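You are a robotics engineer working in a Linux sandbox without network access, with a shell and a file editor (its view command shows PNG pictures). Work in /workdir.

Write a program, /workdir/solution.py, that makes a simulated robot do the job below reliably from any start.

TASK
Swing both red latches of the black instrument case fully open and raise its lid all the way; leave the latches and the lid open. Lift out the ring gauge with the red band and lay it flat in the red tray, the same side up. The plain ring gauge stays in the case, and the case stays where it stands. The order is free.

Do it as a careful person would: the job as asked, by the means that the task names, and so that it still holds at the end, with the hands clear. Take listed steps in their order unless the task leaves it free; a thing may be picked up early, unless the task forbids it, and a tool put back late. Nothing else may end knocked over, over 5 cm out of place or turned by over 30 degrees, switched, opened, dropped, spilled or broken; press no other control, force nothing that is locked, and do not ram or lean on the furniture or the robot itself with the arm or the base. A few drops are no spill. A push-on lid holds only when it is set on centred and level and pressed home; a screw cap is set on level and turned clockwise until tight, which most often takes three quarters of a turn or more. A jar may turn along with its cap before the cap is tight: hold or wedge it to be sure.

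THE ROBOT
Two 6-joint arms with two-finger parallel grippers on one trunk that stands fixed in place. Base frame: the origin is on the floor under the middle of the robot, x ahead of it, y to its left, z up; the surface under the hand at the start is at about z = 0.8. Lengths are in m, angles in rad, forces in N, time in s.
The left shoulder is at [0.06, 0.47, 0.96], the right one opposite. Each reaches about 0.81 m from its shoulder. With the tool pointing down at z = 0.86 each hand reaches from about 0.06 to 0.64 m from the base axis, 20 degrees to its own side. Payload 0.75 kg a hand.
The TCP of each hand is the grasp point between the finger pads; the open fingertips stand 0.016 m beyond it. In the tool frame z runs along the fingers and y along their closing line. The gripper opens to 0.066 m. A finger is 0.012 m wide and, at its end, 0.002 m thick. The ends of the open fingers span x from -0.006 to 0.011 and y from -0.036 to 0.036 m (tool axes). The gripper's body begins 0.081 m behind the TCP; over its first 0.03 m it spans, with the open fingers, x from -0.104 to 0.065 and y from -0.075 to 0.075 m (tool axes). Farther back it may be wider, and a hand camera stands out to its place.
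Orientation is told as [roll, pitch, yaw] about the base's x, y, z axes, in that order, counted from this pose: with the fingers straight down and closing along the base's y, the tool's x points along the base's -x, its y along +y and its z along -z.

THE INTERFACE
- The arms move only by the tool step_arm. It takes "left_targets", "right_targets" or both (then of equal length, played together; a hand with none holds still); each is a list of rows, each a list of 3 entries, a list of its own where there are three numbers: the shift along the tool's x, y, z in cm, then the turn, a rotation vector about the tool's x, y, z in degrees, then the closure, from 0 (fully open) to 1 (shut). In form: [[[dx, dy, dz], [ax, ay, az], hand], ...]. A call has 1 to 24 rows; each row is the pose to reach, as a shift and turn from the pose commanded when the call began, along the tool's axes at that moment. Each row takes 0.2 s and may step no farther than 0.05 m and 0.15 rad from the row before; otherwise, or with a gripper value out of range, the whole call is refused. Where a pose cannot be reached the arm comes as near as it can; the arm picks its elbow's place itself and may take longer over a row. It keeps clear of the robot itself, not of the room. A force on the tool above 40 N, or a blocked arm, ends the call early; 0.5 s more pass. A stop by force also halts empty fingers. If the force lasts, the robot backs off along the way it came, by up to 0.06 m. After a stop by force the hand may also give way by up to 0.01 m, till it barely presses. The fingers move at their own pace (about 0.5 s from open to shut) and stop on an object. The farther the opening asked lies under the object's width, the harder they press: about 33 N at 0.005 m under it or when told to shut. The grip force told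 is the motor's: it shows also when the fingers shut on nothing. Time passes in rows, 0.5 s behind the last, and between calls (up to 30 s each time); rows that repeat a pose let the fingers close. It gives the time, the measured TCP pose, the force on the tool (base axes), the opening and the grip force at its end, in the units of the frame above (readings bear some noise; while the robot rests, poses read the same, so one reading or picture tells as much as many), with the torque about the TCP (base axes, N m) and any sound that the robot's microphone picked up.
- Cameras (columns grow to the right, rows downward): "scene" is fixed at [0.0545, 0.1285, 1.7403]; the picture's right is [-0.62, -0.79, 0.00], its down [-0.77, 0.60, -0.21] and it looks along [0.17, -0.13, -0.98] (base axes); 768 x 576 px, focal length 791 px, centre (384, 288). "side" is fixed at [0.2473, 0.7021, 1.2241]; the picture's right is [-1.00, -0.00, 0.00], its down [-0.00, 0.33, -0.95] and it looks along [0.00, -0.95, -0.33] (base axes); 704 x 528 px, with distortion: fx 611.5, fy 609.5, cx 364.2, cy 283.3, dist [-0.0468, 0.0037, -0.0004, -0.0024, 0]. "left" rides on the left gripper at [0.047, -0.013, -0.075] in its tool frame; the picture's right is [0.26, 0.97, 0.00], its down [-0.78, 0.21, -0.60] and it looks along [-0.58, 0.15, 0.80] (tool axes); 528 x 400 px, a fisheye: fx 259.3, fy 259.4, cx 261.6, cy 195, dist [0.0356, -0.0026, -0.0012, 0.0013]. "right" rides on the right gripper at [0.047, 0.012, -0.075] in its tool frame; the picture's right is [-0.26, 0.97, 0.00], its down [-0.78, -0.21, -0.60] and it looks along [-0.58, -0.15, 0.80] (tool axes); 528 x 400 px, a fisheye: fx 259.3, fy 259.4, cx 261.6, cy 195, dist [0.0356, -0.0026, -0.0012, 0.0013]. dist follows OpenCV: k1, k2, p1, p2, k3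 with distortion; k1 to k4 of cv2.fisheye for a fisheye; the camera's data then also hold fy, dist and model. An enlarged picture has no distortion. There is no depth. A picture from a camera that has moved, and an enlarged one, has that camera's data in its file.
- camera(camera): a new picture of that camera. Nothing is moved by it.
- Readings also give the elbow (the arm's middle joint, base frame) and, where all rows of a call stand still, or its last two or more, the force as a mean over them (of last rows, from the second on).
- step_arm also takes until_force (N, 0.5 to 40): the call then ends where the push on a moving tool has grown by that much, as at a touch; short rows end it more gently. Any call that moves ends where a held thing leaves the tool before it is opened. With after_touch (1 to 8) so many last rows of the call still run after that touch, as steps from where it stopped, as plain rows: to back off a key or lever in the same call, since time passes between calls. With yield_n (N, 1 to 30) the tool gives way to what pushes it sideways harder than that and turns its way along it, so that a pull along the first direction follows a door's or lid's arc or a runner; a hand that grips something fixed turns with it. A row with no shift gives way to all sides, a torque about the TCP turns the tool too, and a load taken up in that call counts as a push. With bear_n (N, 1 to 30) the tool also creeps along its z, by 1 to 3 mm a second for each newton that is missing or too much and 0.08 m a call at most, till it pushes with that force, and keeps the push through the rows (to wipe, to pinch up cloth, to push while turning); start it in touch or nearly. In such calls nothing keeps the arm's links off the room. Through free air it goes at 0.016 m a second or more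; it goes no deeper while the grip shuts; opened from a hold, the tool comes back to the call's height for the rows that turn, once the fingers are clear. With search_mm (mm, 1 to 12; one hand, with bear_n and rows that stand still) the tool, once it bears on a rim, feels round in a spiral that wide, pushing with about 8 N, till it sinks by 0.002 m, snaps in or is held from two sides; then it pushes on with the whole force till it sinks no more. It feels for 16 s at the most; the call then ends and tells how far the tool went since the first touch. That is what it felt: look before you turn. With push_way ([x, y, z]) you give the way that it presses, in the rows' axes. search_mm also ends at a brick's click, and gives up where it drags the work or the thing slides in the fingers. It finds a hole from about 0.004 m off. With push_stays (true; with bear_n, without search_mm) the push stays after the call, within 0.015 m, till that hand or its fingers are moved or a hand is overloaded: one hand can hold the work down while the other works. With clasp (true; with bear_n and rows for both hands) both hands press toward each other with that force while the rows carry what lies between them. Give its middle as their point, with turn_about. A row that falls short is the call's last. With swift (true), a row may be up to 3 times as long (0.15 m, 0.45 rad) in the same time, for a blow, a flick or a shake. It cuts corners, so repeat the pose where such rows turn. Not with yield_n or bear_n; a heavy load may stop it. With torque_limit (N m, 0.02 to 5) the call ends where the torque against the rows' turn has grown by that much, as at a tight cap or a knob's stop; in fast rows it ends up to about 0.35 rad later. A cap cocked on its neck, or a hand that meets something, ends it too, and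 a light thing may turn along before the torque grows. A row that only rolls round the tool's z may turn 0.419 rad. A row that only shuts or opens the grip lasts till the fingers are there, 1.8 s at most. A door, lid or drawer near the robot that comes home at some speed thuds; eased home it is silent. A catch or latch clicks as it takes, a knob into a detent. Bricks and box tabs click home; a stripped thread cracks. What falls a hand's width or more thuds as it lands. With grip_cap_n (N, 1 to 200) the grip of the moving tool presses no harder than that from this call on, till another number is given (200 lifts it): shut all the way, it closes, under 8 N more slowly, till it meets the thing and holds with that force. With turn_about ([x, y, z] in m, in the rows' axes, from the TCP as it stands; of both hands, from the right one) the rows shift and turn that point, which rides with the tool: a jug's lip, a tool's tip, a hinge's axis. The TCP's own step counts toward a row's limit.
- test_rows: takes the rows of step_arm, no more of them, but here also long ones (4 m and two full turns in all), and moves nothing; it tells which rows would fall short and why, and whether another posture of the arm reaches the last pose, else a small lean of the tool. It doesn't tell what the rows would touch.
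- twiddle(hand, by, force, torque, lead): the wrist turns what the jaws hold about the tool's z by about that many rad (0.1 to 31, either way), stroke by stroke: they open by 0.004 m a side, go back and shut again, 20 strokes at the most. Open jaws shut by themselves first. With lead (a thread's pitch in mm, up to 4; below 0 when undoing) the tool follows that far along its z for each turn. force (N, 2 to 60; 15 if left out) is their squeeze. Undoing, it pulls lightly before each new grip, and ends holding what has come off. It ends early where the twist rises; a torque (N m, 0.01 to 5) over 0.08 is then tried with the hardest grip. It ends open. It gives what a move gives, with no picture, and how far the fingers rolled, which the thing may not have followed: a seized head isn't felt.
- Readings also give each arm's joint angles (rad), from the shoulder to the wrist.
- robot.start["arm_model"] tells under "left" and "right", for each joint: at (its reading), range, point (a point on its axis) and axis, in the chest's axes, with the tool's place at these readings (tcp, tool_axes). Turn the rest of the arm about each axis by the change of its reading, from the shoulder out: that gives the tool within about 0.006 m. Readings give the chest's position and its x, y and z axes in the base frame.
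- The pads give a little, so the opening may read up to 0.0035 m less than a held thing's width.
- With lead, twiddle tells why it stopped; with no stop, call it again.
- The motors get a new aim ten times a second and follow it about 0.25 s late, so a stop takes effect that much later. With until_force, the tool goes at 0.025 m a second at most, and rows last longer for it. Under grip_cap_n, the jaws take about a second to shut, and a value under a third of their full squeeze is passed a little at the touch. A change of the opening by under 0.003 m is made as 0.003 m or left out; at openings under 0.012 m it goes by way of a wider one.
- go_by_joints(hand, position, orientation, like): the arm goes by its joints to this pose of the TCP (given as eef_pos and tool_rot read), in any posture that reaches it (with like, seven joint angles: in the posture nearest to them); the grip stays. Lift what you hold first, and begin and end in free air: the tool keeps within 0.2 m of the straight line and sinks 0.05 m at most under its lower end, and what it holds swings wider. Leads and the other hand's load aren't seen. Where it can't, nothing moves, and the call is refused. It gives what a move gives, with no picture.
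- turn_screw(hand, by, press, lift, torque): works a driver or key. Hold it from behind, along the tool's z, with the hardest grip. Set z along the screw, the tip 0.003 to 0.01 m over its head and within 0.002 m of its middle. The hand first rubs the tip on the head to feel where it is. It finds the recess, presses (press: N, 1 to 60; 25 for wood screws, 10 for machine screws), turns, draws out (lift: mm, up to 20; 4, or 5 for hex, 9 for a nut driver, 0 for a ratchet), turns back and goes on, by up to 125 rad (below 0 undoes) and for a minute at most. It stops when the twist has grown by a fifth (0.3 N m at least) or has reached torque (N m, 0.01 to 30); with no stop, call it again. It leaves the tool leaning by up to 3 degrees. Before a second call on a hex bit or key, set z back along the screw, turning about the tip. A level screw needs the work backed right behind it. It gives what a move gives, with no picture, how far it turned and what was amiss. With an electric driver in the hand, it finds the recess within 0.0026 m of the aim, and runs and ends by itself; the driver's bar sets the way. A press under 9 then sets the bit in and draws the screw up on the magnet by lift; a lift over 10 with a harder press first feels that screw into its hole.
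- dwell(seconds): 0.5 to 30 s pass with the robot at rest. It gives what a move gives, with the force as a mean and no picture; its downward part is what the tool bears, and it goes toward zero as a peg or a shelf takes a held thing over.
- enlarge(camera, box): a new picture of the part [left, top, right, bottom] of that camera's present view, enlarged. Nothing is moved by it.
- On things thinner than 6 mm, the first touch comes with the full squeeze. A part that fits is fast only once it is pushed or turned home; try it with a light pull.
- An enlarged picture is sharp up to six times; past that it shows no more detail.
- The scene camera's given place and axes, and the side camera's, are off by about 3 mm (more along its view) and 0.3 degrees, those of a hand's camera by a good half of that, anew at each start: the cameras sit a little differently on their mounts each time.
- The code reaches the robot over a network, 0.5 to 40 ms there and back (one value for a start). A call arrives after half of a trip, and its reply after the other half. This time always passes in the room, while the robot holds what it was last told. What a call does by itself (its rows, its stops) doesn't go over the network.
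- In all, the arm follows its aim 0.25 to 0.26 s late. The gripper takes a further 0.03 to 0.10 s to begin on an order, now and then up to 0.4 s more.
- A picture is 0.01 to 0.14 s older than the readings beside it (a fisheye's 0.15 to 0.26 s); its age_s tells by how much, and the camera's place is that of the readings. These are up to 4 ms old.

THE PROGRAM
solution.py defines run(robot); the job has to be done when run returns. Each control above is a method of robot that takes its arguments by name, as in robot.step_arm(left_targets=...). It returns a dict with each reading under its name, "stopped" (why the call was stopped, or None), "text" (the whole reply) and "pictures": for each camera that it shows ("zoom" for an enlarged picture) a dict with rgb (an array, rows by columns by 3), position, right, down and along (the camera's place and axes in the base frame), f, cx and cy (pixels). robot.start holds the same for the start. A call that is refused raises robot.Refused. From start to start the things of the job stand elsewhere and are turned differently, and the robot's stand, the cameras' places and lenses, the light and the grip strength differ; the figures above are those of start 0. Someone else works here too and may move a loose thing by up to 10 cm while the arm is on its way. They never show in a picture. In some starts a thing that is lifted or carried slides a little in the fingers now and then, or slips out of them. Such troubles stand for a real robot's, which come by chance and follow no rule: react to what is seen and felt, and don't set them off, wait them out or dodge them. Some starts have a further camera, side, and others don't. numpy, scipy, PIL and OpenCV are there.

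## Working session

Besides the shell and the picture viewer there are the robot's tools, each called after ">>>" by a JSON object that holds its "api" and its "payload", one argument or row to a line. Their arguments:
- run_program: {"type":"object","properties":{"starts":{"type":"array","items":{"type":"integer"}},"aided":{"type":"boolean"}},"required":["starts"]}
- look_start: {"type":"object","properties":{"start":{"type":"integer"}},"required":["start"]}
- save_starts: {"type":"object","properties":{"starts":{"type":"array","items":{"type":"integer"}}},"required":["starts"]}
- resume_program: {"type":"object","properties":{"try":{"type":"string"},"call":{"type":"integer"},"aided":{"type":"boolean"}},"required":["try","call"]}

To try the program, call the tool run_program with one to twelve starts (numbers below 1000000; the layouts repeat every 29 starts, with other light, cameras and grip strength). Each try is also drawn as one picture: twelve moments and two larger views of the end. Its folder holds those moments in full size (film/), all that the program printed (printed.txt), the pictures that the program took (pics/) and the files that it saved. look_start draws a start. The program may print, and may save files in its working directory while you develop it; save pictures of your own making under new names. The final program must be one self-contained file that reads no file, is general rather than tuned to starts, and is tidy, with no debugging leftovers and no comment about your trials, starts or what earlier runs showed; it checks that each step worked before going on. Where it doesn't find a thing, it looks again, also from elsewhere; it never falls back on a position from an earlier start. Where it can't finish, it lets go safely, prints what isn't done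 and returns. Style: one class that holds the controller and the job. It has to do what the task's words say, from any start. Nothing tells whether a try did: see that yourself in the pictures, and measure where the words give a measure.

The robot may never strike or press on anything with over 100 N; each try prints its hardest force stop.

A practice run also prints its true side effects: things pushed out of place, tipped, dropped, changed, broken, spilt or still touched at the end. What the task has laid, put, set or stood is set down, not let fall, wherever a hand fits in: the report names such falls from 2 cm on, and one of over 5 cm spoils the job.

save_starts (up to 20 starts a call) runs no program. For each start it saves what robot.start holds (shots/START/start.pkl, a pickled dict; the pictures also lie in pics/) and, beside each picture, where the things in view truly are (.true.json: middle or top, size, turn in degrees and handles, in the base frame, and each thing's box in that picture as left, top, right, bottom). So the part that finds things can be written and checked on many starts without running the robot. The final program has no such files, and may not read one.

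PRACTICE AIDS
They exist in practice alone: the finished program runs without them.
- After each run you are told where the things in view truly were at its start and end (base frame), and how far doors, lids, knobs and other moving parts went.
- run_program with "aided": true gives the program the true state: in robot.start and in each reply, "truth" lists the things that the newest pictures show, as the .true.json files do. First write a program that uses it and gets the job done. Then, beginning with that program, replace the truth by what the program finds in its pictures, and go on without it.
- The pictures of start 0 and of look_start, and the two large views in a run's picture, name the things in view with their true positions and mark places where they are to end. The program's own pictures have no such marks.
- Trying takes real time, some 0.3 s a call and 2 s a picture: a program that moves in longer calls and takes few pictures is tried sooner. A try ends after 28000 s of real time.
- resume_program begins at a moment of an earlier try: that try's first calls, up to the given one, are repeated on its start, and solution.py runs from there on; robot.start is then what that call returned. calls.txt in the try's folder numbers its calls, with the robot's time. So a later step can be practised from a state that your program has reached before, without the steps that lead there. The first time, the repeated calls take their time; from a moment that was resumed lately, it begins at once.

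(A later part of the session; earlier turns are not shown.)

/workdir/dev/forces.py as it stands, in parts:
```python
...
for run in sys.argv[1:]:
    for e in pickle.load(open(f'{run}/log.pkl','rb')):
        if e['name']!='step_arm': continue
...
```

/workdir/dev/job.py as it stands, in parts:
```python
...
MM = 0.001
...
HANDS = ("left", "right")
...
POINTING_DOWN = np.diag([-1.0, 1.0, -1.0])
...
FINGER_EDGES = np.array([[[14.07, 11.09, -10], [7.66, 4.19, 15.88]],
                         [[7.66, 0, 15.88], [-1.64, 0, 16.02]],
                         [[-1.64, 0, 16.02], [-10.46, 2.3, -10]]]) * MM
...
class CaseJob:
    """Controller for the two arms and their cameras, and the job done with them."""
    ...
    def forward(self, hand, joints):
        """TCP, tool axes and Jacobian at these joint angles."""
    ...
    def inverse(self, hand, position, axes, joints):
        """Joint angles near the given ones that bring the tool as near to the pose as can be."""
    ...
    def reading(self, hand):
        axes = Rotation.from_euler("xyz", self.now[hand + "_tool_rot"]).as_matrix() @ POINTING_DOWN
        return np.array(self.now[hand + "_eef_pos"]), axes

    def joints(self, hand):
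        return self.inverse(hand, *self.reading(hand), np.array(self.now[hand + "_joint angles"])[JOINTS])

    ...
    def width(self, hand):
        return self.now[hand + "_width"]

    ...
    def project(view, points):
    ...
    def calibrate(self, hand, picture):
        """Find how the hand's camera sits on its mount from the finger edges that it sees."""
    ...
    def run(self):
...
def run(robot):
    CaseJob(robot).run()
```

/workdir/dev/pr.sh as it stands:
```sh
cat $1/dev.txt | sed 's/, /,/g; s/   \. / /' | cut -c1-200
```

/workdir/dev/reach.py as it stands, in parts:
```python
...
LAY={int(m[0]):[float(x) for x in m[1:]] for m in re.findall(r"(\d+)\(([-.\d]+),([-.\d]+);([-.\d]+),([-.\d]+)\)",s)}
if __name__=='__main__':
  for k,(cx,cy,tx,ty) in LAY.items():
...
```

```bash
cd /workdir && sh dev/pr.sh runs/024_start21 | sed -n '1,/sweep_latch/p' | sed 's/ lid-0.0//; s/ ring\[.*//; s/sight_latch right right/see/' | cut -c1-140 | head -60;  sh dev/pr.sh runs/024_start10 | sed -n '/choose_grasp/,/take_ring.*True/p' | sed 's/L80.*//' | cut -c1-130
```

```text
1  l 10 [217,422,1103] e [3.0,-1.7,-2.8] w 0.0659 L0(0,0,0) R0(0,0,0)
2  r 7 [218,-421,1102] e [2.4,0.6,-1.8] w 0.0659 L0(0,0,0) R0(0,0,0)
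3 find_case -> None ([340.9,164.4,819.0],0.044) | L0(0,0,0) R0(0,0,0)
4 joints right [0.74,-0.16,0.0,2.52,-0.81,-0.67,0.56] [0.735,-0.159,0.0,2.522,-0.817,-0.665,0.553] None
6  r 8 [302,23,946] e [3.2,2.3,11.1] w 0.0659 L0(0,0,0) R0(0,0,0)
7  r 6 [303,23,877] e [2.0,2.5,10.4] w 0.0659 L0(0,0,0) R0(0,0,0)
9 fit_latch right -> ([378.0,52.6,818.7],[1.103,-3.51,-7.365])  | L0(0,0,0) R0(0,0,0)
9 see -> True ([346.0,73.2,819.0],[3.2,0.1,0.4,-2.2,-0.8,-2.1],0.000) | L0(0,0,0) R0(0,0,0)
10  r 7 [307,30,831] e [0.8,5.2,10.7] w 0.0659 L0(0,0,0) R0(0,0,0)
11  r 2 [307,32,833] e [0.6,3.5,9.0] w 0.0659 L0(0,0,0) R0(0,0,0)
13 fit_latch right -> ([347.1,71.7,818.8],[627.8,-662.8,-749.9])  | L0(0,0,0) R0(0,0,0)
13 see -> True ([346.1,71.3,818.7],[3.3,-0.1,0.4,-2.6,-0.2,-2.1],0.000) | L0(0,0,0) R0(0,0,0)
14  r 6 [329,38,840] e [3.8,-0.0,1.3] w 0.0182 L0(0,0,0) R0(0,0,0)
15  r 2 [330,39,840] e [2.7,-0.4,1.3] w 0.0179 L0(1,1,0) R0(1,1,0)
16  r 2 [330,39,840] e [2.2,-0.6,1.2] w 0.0179 L0(1,1,0) R0(2,1,0)
17  r 2 [333,38,841] e [-0.7,0.0,0.2] w 0.0179 L0(1,0,0) R0(5,0,0) lid0.2
18  r 7 [334,56,841] e [-0.3,-0.5,0.3] w 0.0182 L0(7,8,0) R0(9,8,0)
19  r 15 [337,46,828] e [-3.6,5.1,4.8] w 0.0182 L0(8,9,0) R0(10,10,0)
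20  r 12 [333,20,838] e [-2.7,5.6,13.1] w 0.0182 L0(8,9,0) R0(10,10,0)
20 pry_latch right -> None  | L0(8,9,0) R0(10,10,0)
21  r 5 [308,23,875] e [1.4,1.8,12.0] w 0.0659 L0(8,9,0) R0(10,10,0)
23 fit_latch right -> ([356.5,80.6,818.9],[150.6,-531.2,820.0])  | L0(8,9,0) R0(10,10,0)
23 see -> True ([353.7,79.7,818.8],[3.4,-0.3,0.9,-2.9,-0.5,-2.1],-0.455) | L0(8,9,0) R0(10,10,0)
24  r 6 [322,40,844] e [-5.8,1.2,-0.1] w 0.0659 L0(8,9,0) R0(10,10,0)
25  r 2 [316,39,840] e [0.3,1.9,4.0] w 0.0659 L0(8,9,0) R0(10,10,0)
27 fit_latch right -> ([353.5,80.1,819.2],[90.1,-328.1,-498.4])  | L0(8,9,0) R0(10,10,0)
27 see -> True ([354.1,81.1,819.1],[3.4,-0.1,0.7,-3.1,-0.5,-2.1],-0.184) | L0(8,9,0) R0(10,10,0)
28  r 6 [339,49,844] e [1.9,-1.6,-0.5] w 0.0176 L0(9,11,0) R0(12,11,0)
29  r 2 [340,48,843] e [0.8,0.1,0.9] w 0.0179 L0(9,11,0) R0(13,11,0)
30  r 2 [341,47,842] e [-0.2,0.5,1.5] w 0.0176 L0(9,11,0) R0(13,11,0)
31  r 2 [343,47,843] e [-1.4,0.4,0.8] w 0.0179 L0(10,11,0) R0(15,11,0) lid0.2
32  r 7 [342,65,844] e [-0.6,0.2,-0.4] w 0.0179 L0(15,20,0) R0(18,20,0)
33  r 15 [344,57,833] e [-1.7,3.3,2.7] w 0.0179 L0(16,21,0) R0(19,21,0)
34  r 12 [340,31,840] e [-0.5,4.0,13.9] w 0.0179 L0(16,21,0) R0(19,21,0)
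34 pry_latch right -> None  | L0(16,21,0) R0(19,21,0)
35  r 4 [317,31,875] e [2.1,2.2,11.9] w 0.0656 L0(16,21,0) R0(19,21,0)
37 fit_latch right -> ([362.9,93.2,819.3],[330.7,-303.1,282.8])  | L0(16,21,0) R0(19,21,0)
37 see -> True ([362.9,92.7,819.1],[3.4,-0.2,0.7,-3.2,-0.6,-2.1],-0.271) | L0(16,21,0) R0(19,21,0)
38  r 7 [326,53,842] e [0.1,0.6,-2.1] w 0.0656 L0(16,21,0) R0(19,21,0)
39  r 2 [328,53,840] e [-2.0,0.9,0.1] w 0.0656 L0(16,21,0) R0(19,21,0)
41 fit_latch right -> ([362.6,93.0,820.0],[211.4,-44.2,-417.3])  | L0(16,21,0) R0(19,21,0)
41 see -> True ([363.0,93.0,819.8],[3.3,-0.1,0.7,-3.2,-0.6,-2.2],0.018) | L0(16,21,0) R0(19,21,0)
42  r 6 [349,60,840] e [0.7,-0.1,0.6] w 0.0182 L0(18,22,0) R0(22,22,0)
43  r 2 [350,60,840] e [0.5,-0.2,0.6] w 0.0182 L0(18,22,0) R0(23,23,0)
44  r 7 [350,77,839] e [0.8,0.1,1.3] w 0.0186 L0(23,30,0) R0(27,30,0)
45  r 15 [352,69,828] e [-1.5,3.3,3.9] w 0.0182 L0(23,30,0) R21(28,30,0)
46  r 12 [348,42,836] e [0.0,4.8,14.6] w 0.0186 L0(23,30,0) R22(28,30,0)
46 pry_latch right -> None  | L0(23,30,0) R22(28,30,0)
47  r 5 [326,43,874] e [1.9,2.2,13.8] w 0.0656 L0(23,30,0) R22(28,30,0)
49 fit_latch right -> ([371.7,102.7,819.3],[-0.025,21.422,0.98])  | L0(23,30,0) R22(28,30,0)
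49 see -> True ([371.6,101.3,818.8],[3.1,-0.2,1.0,-3.5,-1.0,-2.1],21.408) | L0(23,30,0) R22(28,30,0)
50  r 7 [348,66,846] e [-0.6,-0.5,-3.3] w 0.0394 L0(23,31,0) R22(29,31,0)
51  r 2 [349,64,839] e [-0.9,2.3,3.9] w 0.0397 L0(24,31,0) R22(30,31,0)
52  r 2 [347,65,840] e [0.5,0.5,2.5] w 0.0397 L0(24,31,0) R22(30,31,0)
53  r 13 [335,89,828] e [-5.7,1.3,-0.8] w 0.0397 L0(31,44,0) R80(31,44,0)
54  r 6 [331,62,830] e [0.1,2.4,14.0] w 0.0397 L0(31,44,0) R80(31,44,0)
54 sweep_latch right -> None  | L0(31,44,0) R80(31,44,0)
111 choose_grasp -> (right,30,0,[0.355,-0.27,-15.935])  | 
112  l 5 [391,86,964] e [0.0,-1.8,6.1] w 0.0656 
113  l 15 [217,422,1104] e [3.2,-1.8,-4.2] w 0.0656 
114  r 24 [440,-8,863] e [0.8,1.0,1.8] w 0.0659 
115  r 2 [441,-7,864] e [-0.3,-0.3,0.9] w 0.0659 
117 fit_ring -> ([454.6,12.1,817.7],[-45.8,-55.2,997.4]) (0.990,140,(0.600,-1.100,3.700,3.200,-2.600)) | 
118  r 5 [439,-8,835] e [0.7,1.1,5.8] w 0.0659 
119  r 2 [437,-8,833] e [2.4,1.1,7.7] w 0.0659 
120  r 2 [438,-6,836] e [1.2,-0.5,4.7] w 0.0659 
121  r 2 [439,-8,835] e [0.2,1.9,6.2] w 0.0659 
121 take_ring right -> False  | 
122  r 7 [437,-11,873] e [2.1,4.5,18.4] w 0.0659 
123  r 7 [399,-8,955] e [0.5,1.6,14.8] w 0.0659 
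124  r 17 [218,-420,1099] e [2.1,0.4,1.2] w 0.0659 
125  l 22 [435,35,935] e [0.5,0.3,0.8] w 0.0656 
126  l 2 [435,34,935] e [1.0,0.8,0.8] w 0.0656 
128 fit_ring -> ([456.1,11.5,813.7],[-6.9,-0.5,1000.0]) (1.000,150,(1.400,-0.500,-0.300,0.000,-0.400)) | 
128 choose_grasp -> (right,35,15,[0.355,-0.27,-15.935])  | 
129  l 5 [397,35,963] e [-1.3,-0.7,6.5] w 0.0656 
130  l 16 [217,420,1103] e [2.9,0.4,-3.0] w 0.0656 
131  r 24 [443,-14,854] e [2.4,3.0,10.9] w 0.0659 
132  r 2 [445,-12,857] e [0.7,0.7,7.5] w 0.0659 
134 fit_ring -> ([455.4,14.0,813.7],[13.9,6.4,999.9]) (1.000,150,(1.000,-0.500,-0.300,-0.400,0.800)) | 
135  r 5 [443,-11,831] e [2.7,2.3,5.3] w 0.0659 
136  r 2 [444,-9,834] e [0.8,0.7,2.8] w 0.0659 
137  r 2 [445,-9,834] e [0.7,0.4,2.4] w 0.0659 
138  r 2 [446,-9,835] e [-0.3,0.3,1.6] w 0.0659 
139  r 8 [454,12,825] e [0.2,-0.3,-0.5] w 0.0659 
140  r 2 [454,12,825] e [0.1,-0.5,-0.4] w 0.0597 
140 take_ring right -> True  | 
```

```bash
cd /workdir && ls runs/024_start21/pics | head -12 | tr '\n' ' '; cat > dev/t_cal.py <<'EOF'
import pickle,sys,glob,json,numpy as np,cv2
sys.path.insert(0,'dev')
from job import *
class R: pass
def load(run):
    s=int(run.split('start')[1]); r=R(); r.start=pickle.load(open(f'shots/{s%29}/start.pkl','rb')); j=CaseJob(r)
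    log={e['n']:e for e in pickle.load(open(run+'/log.pkl','rb'))}; out=[]
    for f in sorted(glob.glob(run+'/pics/*_left.png')+glob.glob(run+'/pics/*_right.png')):
        out.append(f)
    return j,log,out
if __name__=='__main__':
    j,log,out=load(sys.argv[1]); print([o.split('/')[-1] for o in out][:8],[n for n,e in log.items() if e['name']=='camera'][:8]); print(open(out[0].replace('.png','.json')).read()[:600])
EOF
python3 dev/t_cal.py runs/024_start21
```

```text
000_left.json 000_left.png 000_right.json 000_right.png 000_scene.json 000_scene.png 000_side.json 000_side.png 003_scene.json 003_scene.png 005_right.json 005_right.png ['000_left.png', '000_right.png', '005_right.png', '009_right.png', '013_right.png', '026_right.png', '030_right.png', '042_right.png'] [3, 5, 8, 12, 22, 26, 36, 40]
{"position": [0.2355, 0.202, 1.1991], "right": [-0.2546, 0.967, 0.0085], "down": [0.7794, 0.2, 0.5937], "along": [0.5725, 0.1578, -0.8046], "f": 259.3, "cx": 261.6, "cy": 195.0, "fy": 259.4, "dist": [0.0356, -0.0026, -0.0012, 0.0013], "model": "fisheye", "age_s": 0.157}
```

```bash
cd /workdir && cat > dev/t_cal.py <<'EOF'
import pickle,sys,glob,json,numpy as np,cv2
sys.path.insert(0,'dev')
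from job import *
class R: pass
def shots(run,hand):
    """(picture, readings) of the plain pictures of that hand"""
    log=pickle.load(open(run+'/log.pkl','rb')); fs=sorted(glob.glob(f'{run}/pics/*_{hand}.png'))[1:]; out=[]; now=None
    for e in log:
        if e['name'] in('step_arm','go_by_joints'): now=e['r']
        if e['name']=='camera' and e['kw']['camera']==hand:
            f=fs.pop(0); p=json.load(open(f[:-3]+'json')); p['rgb']=cv2.imread(f)[...,::-1].copy(); out.append((e['n'],p,now))
    return out
def fresh():
    r=R(); r.start=pickle.load(open('shots/0/start.pkl','rb')); return CaseJob(r)
def overlay(j,hand,p,err):
    pos,ax=j.reading(hand); im=cv2.resize(p['rgb'],None,fx=4,fy=4,interpolation=cv2.INTER_CUBIC); im=(255*(im/255.)**0.6).astype(np.uint8); us=[]
    for side in(-1,1):
        for a,b in FINGER_EDGES:
            for s in np.linspace(0,1,8):
                u=j.project(p,pos+ax@((a+s*(b-a)+[0,j.width(hand)/2,0])*[1,side,1]+err))[0]*4+1.5; cv2.circle(im,tuple(np.round(u).astype(int).tolist()),2,(0,255,0),-1); us.append(u)
    us=np.array(us); out=[]
    for h in (us[:24],us[24:]):
        c=h.mean(0).astype(int); out.append(im[c[1]-150:c[1]+150,c[0]-150:c[0]+150])
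    return np.hstack(out)
if __name__=='__main__':
    run,hand=sys.argv[1:3]; J=fresh(); ims=[]
    for n,p,now in shots(run,hand):
        if now[hand+'_width']<0.064: continue
        j=fresh(); j.now=J.now=now; j.calibrate(hand,p); J.calibrate(hand,p); print(n,(j.camera_error[hand]*1000).round(1),(J.camera_error[hand]*1000).round(1))
        if len(ims)<4: ims.append(overlay(J,hand,p,J.camera_error[hand]))
    cv2.imwrite('/tmp/v.png',np.vstack([np.hstack(ims[:2]),np.hstack(ims[2:4])])[...,::-1])
EOF
python3 dev/t_cal.py runs/024_start21 right
```

```text
5 [ 3.3  4.1 -6.3] [ 3.3  4.1 -6.3]
8 [0.6 1.  1.5] [ 3.2  4.  -6.2]
12 [ 4.1 -0.8 -5.9] [0.7 1.1 2. ]
22 [0.9 0.9 2.8] [0.7 0.9 2.2]
26 [-0.5  1.6  5.5] [0.7 0.9 2.2]
36 [0.9 1.1 3.3] [0.7 1.  2.2]
40 [-0.7  1.9  5.9] [0.7 1.  2.2]
48 [0.7 1.1 3.4] [0.6 1.1 2.8]
56 [0.6 0.9 3.4] [0.6 1.  2.8]
168 [ 3.   4.1 -5.8] [0.7 1.  2. ]
```

View /tmp/v.png

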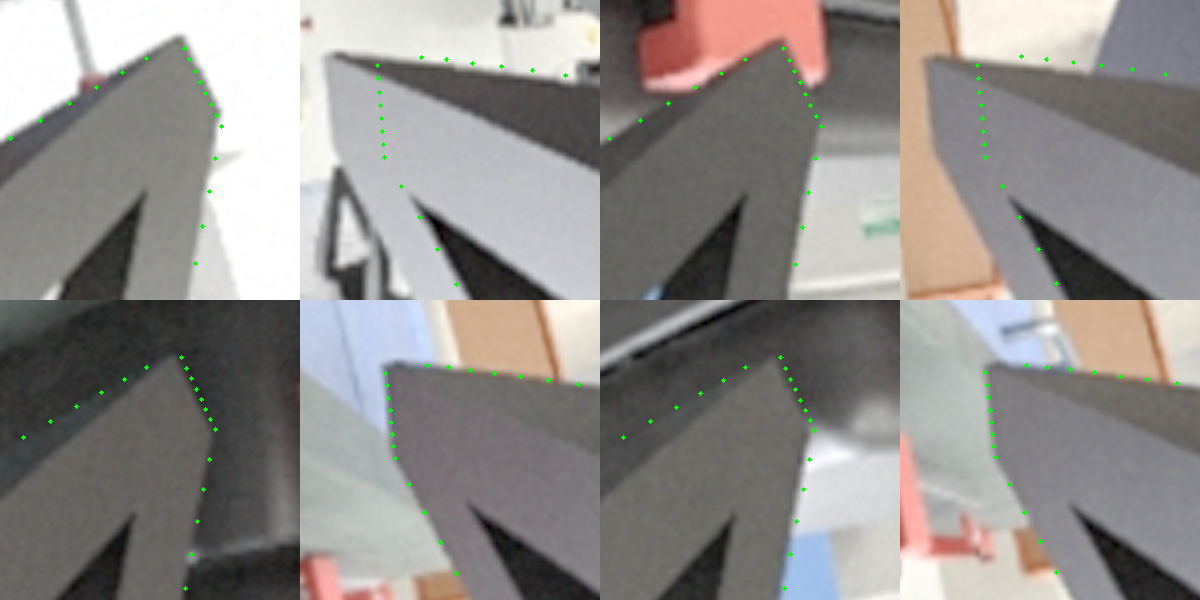

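```bash
cd /workdir && cat > dev/t_cal2.py <<'EOF'
import pickle,sys,glob,json,numpy as np,cv2,os
sys.path.insert(0,'dev')
from t_cal import *
G=np.array(list(itertools.product(range(-7,8),repeat=3)),float)
def scorer(j,hand,picture,mode):
    position,axes=j.reading(hand); points,along,sides=[],[],[]
    for side,(start,end) in itertools.product((-1,1),FINGER_EDGES):
        for share in np.linspace(0.12,0.9,14 if abs(end[2]-start[2])>0.01 else 8):
            point=start+share*(end-start)+[0,j.width(hand)/2,0]
            points.append(position+axes@(point*[1,side,1])); along.append(axes@((end-start)*[1,side,1])); sides.append([side])
    points=np.array(points); way=j.project(picture,points+0.03*np.array(along))-j.project(picture,points)
    way/=np.linalg.norm(way,axis=1,keepdims=True); normal=way[:,::-1]*[-1,1]*sides
    img=picture['rgb'].mean(2,dtype=np.float32)
    if 'g' in mode: img=16*np.sqrt(img)
    grey=cv2.GaussianBlur(img,(0,0),0.8); slopes=np.gradient(grey)[::-1]
    def score(errors):
        moved=points+(np.atleast_2d(errors)*MM@axes.T)[:,None]; where=j.project(picture,moved.reshape(-1,3)).T[::-1]
        g=np.stack([map_coordinates(s,where,order=1).reshape(-1,len(points)) for s in slopes],-1)
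        e=(g*normal).sum(-1); t=(g*way).sum(-1)
        if 's' in mode: return (np.sign(e)*np.log1p(abs(e)/3.6)).mean(1)
        if 'u' in mode: return np.log1p(abs(e)/3.6).mean(1)
        if 't' in mode: return np.log1p(np.maximum(abs(e)-2*abs(t),0)/2).mean(1)
    return score
def solve(fs,votes):
    best=G[np.argmax(votes)]
    return minimize(lambda e:-sum(f(e)[0] for f in fs),best,method='Nelder-Mead',options=dict(xatol=.03,fatol=1e-3,initial_simplex=best+.6*np.eye(4,3))).x
if __name__=='__main__':
  res={}
  for run in sys.argv[2:]:
    for hand in HANDS:
        S=[x for x in shots(run,hand) if x[2][hand+'_width']>0.064][:7]
        for mode in sys.argv[1].split(','):
            j=fresh(); fs=[];vs=[]
            for n,p,now in S: j.now=now; fs.append(scorer(j,hand,p,mode)); vs.append(fs[-1](G))
            res[run,hand,mode]=(solve(fs,sum(vs)),solve(fs[:2],sum(vs[:2])),solve(fs[:3],sum(vs[:3])),[solve([f],v) for f,v in zip(fs,vs)])
  pickle.dump(res,open('/tmp/cal.pkl','wb'))
  for mode in sys.argv[1].split(','):
    Rr=[v for k,v in res.items() if k[2]==mode]; ref=np.array([v[0] for k,v in res.items() if k[2]==sys.argv[1].split(',')[-1]])
    A=np.array([v[0] for v in Rr]); one=np.concatenate([np.linalg.norm(np.array(v[3])-r,axis=1) for v,r in zip(Rr,ref)])
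    print(mode,'all mean',A.mean(0).round(2),'sd',A.std(0).round(2),'| vs ref',np.sort(np.linalg.norm(A-ref,axis=1))[-3:].round(1),'two',np.sort([np.linalg.norm(v[1]-r) for v,r in zip(Rr,ref)])[-5:].round(1),'three',np.sort([np.linalg.norm(v[2]-r) for v,r in zip(Rr,ref)])[-5:].round(1),'single: med %.2f >2: %d of %d'%(np.median(one),(one>2).sum(),len(one)))
EOF
time python3 dev/t_cal2.py s,u,t,gt runs/023_* runs/024_*
```

```text
s all mean [-0.01  0.44 -0.09] sd [1.49 1.4  1.91] | vs ref [0.7 0.7 1.1] two [0.8 1.  1.9 7.1 8.6] three [0.9 1.5 1.9 3.3 9.9] single: med 0.56 >2: 70 of 311
u all mean [-0.04  0.45  0.07] sd [1.5  1.4  1.88] | vs ref [0.6 0.6 0.7] two [0.7 0.7 0.7 0.7 0.9] three [0.8 0.8 0.8 0.9 0.9] single: med 0.47 >2: 3 of 311
t all mean [ 0.    0.45 -0.22] sd [1.49 1.4  1.88] | vs ref [0.2 0.2 0.2] two [0.5 0.5 0.6 0.6 0.8] three [0.6 0.6 0.6 0.7 0.7] single: med 0.39 >2: 0 of 311
gt all mean [ 0.01  0.45 -0.27] sd [1.49 1.4  1.88] | vs ref [0. 0. 0.] two [0.5 0.5 0.5 0.7 0.8] three [0.5 0.5 0.6 0.6 0.6] single: med 0.39 >2: 1 of 311
real	1m16.854s
user	2m12.272s
sys	0m7.055s
```

```bash
cd /workdir && cat > dev/t_lag.py <<'EOF'
import pickle,sys,numpy as np
sys.path.insert(0,'dev')
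from job import *
class R: pass
def samples(run):
    s=int(run.split('start')[1]); r=R(); r.start=pickle.load(open(f'shots/{s}/start.pkl','rb')); j=CaseJob(r); out=[]
    prev={h:j.joints(h) for h in HANDS}
    for e in pickle.load(open(run+'/log.pkl','rb')):
        if e['name']=='go_by_joints':
            h=e['kw']['hand']; j.now=e['r']; j.sent[h]=np.array(e['kw']['position']),Rotation.from_euler('xyz',e['kw']['orientation']).as_matrix()@POINTING_DOWN; prev[h]=j.joints(h); continue
        if e['name']!='step_arm': continue
        h='left' if 'left_targets' in e['kw'] else 'right'; rows=e['kw'][h+'_targets']; o,F=j.sent[h]; j.now=e['r']; q=j.joints(h)
        poses=[(o+F@np.array(r_[0])/100,F@Rotation.from_rotvec(r_[1],degrees=True).as_matrix()) for r_ in rows]
        j.sent[h]=poses[-1]
        if e['r']['stopped']: j.sent[h]=j.reading(h); prev[h]=q; continue
        c=j.inverse(h,*poses[-1],q); c0=j.inverse(h,*poses[max(len(poses)-5,0)],q)
        p,a,J=j.forward(h,q)
        out.append(dict(n=e['n'],h=h,lag=np.degrees(c-q),moved=np.degrees(q-prev[h]),last=np.degrees(c-c0),q=q,p=p,arm=J[2],rows=len(rows),free=rows[-1][2]==0))
        prev[h]=q
    return out
if __name__=='__main__':
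  for run in sys.argv[1:]:
    S=samples(run)
    for h in HANDS:
        o=[]
        for k in range(3):
            for sg in(-1,1):
                v=np.array([s['lag'][k] for s in S if s['h']==h and s['free'] and s['rows']>4 and s['moved'][k]*sg>1.5 and s['last'][k]*sg>0.15 and len(s)])
                o.append('%5.2f±%.2f'%(np.median(v),v.std()) if len(v)>1 else '    -     ')
        print(run[9:].ljust(8),h[0],*o)
EOF
python3 dev/t_lag.py runs/024_*
```

```text
start10  l  0.05±0.56  0.16±0.09 -1.77±0.78 -0.07±0.14 -0.84±0.15  0.03±0.16
start10  r -0.24±1.02  0.16±0.15 -1.66±0.82 -0.29±0.20 -0.84±0.16 -0.09±0.18
start15  l  0.17±0.48  0.16±0.11 -1.81±0.72 -0.24±0.15 -0.70±0.15  0.08±0.10
start15  r -0.06±0.65  0.29±0.06 -1.79±0.60 -0.17±0.11 -0.90±0.13  0.20±0.13
start16  l -0.11±1.20  0.09±0.02 -1.89±0.77 -0.10±0.11 -0.92±0.01  0.08±0.04
start16  r  0.10±0.93  0.13±0.11 -1.35±0.78  0.69±0.43 -0.56±0.23  0.08±0.16
start17  l  0.01±0.34  0.11±0.12 -1.30±0.75 -0.13±0.14 -0.77±0.17  0.20±0.17
start17  r -0.06±1.36  0.21±0.09 -2.37±0.94 -0.17±0.03 -0.98±0.16 -0.05±0.19
start18  l  0.00±0.86  0.05±0.13 -1.86±0.68 -0.02±0.26 -0.75±0.07 -0.08±0.16
start18  r -0.04±0.48  0.24±0.10 -1.93±0.87 -0.24±0.11 -0.81±0.20  0.05±0.22
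start21  l -0.10±0.44  0.05±0.14 -1.38±0.71 -0.12±0.23 -0.79±0.19  0.21±0.12
start21  r  0.04±0.19  0.06±0.12 -2.25±0.75 -0.26±0.16 -0.85±0.16  0.17±0.08
start22  l -0.06±0.95  0.18±0.07 -1.80±0.77 -0.00±0.19 -0.68±0.21  0.07±0.23
start22  r -0.20±0.53  0.19±0.12 -1.88±0.75 -0.33±0.14 -0.75±0.16  0.16±0.19
start23  l  0.11±0.70  0.11±0.09 -1.78±0.61 -0.18±0.14 -0.85±0.17  0.28±0.11
start23  r -0.10±0.66  0.12±0.21 -1.49±0.57 -0.18±0.08 -0.65±0.13 -0.01±0.09
start24  l -0.38±0.67  0.14±0.12 -1.76±0.81 -0.07±0.29 -0.70±0.21  0.22±0.12
start24  r -0.34±0.72  0.16±0.08 -1.66±0.77  0.02±0.06 -0.87±0.10 -0.07±0.17
start26  l -0.08±0.40  0.16±0.07 -1.61±0.56  0.04±0.13 -0.77±0.13  0.04±0.11
start26  r -0.04±0.86  0.19±0.17 -1.89±0.74 -0.20±0.13 -0.86±0.11  0.13±0.11
start28  l -0.15±0.97  0.22±0.10 -1.76±0.74 -0.01±0.06     -       0.10±0.03
start28  r -0.12±0.38  0.13±0.11 -1.74±0.64 -0.15±0.14 -0.78±0.20  0.08±0.12
start5   l  0.07±0.97  0.07±0.21 -1.60±0.73 -0.08±0.09     -      -0.04±0.13
start5   r -0.20±0.51  0.17±0.11 -1.85±0.63 -0.00±0.19 -0.78±0.14  0.13±0.11
```

```bash
cd /workdir && cat > /tmp/a.py <<'EOF'
import sys,glob; sys.path.insert(0,'/workdir/dev')
from t_lag import *
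S=[]
for run in sorted(glob.glob('runs/02[34]_*')):
    for s in samples(run): s['run']=run; S.append(s)
pickle.dump(S,open('/tmp/S.pkl','wb'))
EOF
python3 /tmp/a.py; cat > /tmp/b.py <<'EOF'
import pickle,numpy as np
S=pickle.load(open('/tmp/S.pkl','rb'))
for k in (1,2,4):
  for sg in (-1,1):
   for name,sel in (('long',lambda s:s['rows']>4 and s['moved'][k]*sg>1.5 and s['last'][k]*sg>0.15),('short',lambda s:s['rows']<=2 and s['moved'][k]*sg>0.08)):
    X=[s for s in S if s['free'] and sel(s)]
    r=np.array([abs(s['arm'][1]) for s in X]); y=np.array([s['lag'][k] for s in X]); o=[]
    for lo in np.arange(0.1,0.7,0.1):
        m=(r>=lo)&(r<lo+.1)
        o.append('%5.2f±%.2f(%3d)'%(np.median(y[m]),1.5*np.median(abs(y[m]-np.median(y[m]))),m.sum()) if m.sum()>2 else ' '*15)
    print(k,'%2d'%sg,name.ljust(5),*o)
EOF
python3 /tmp/b.py
```

```text
1 -1 long  -0.49±0.49(125) -1.36±0.23( 19) -1.62±0.28(156) -2.03±0.26(147) -2.49±0.17( 59) -2.62±0.29(  9)
1 -1 short                 -1.42±0.07(  4) -1.66±0.27( 33) -2.05±0.20( 28)                                
1  1 long                   0.09±0.15( 16)  0.04±0.17( 59) -0.10±0.15( 88) -0.21±0.15(132) -0.30±0.13( 26)
1  1 short                                 -0.00±0.25( 18) -0.18±0.17( 28) -0.18±0.16( 33) -0.34±0.13(  8)
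2 -1 long  -0.90±0.21( 20) -0.69±0.14(  9) -0.75±0.18( 71) -0.78±0.23( 77) -0.83±0.18( 99) -0.83±0.21( 20)
2 -1 short                                 -0.65±0.18( 39) -0.69±0.27( 66) -0.68±0.23( 76) -0.76±0.26( 23)
2  1 long  -0.01±0.17( 48)  0.22±0.16( 14)  0.10±0.17(116)  0.08±0.19(114)  0.11±0.19( 49)  0.16±0.02(  5)
2  1 short                                  0.07±0.23( 22)  0.08±0.17( 26)  0.05±0.12( 34)  0.11±0.35( 12)
4 -1 long  -0.15±0.07(  6) -0.40±0.20( 14) -0.29±0.31( 93) -0.30±0.26(130) -0.34±0.21( 86) -0.34±0.41( 15)
4 -1 short                 -0.23±0.09(  3) -0.17±0.24( 32) -0.21±0.28( 48) -0.23±0.14( 55) -0.20±0.17( 17)
4  1 long   0.22±0.20( 80)  0.09±0.33( 13)  0.08±0.16(113)  0.08±0.26( 88)  0.15±0.25( 66)  0.08±0.17( 14)
4  1 short                                  0.19±0.27( 26)  0.12±0.29( 43)  0.03±0.23( 49) -0.00±0.23( 14)
```

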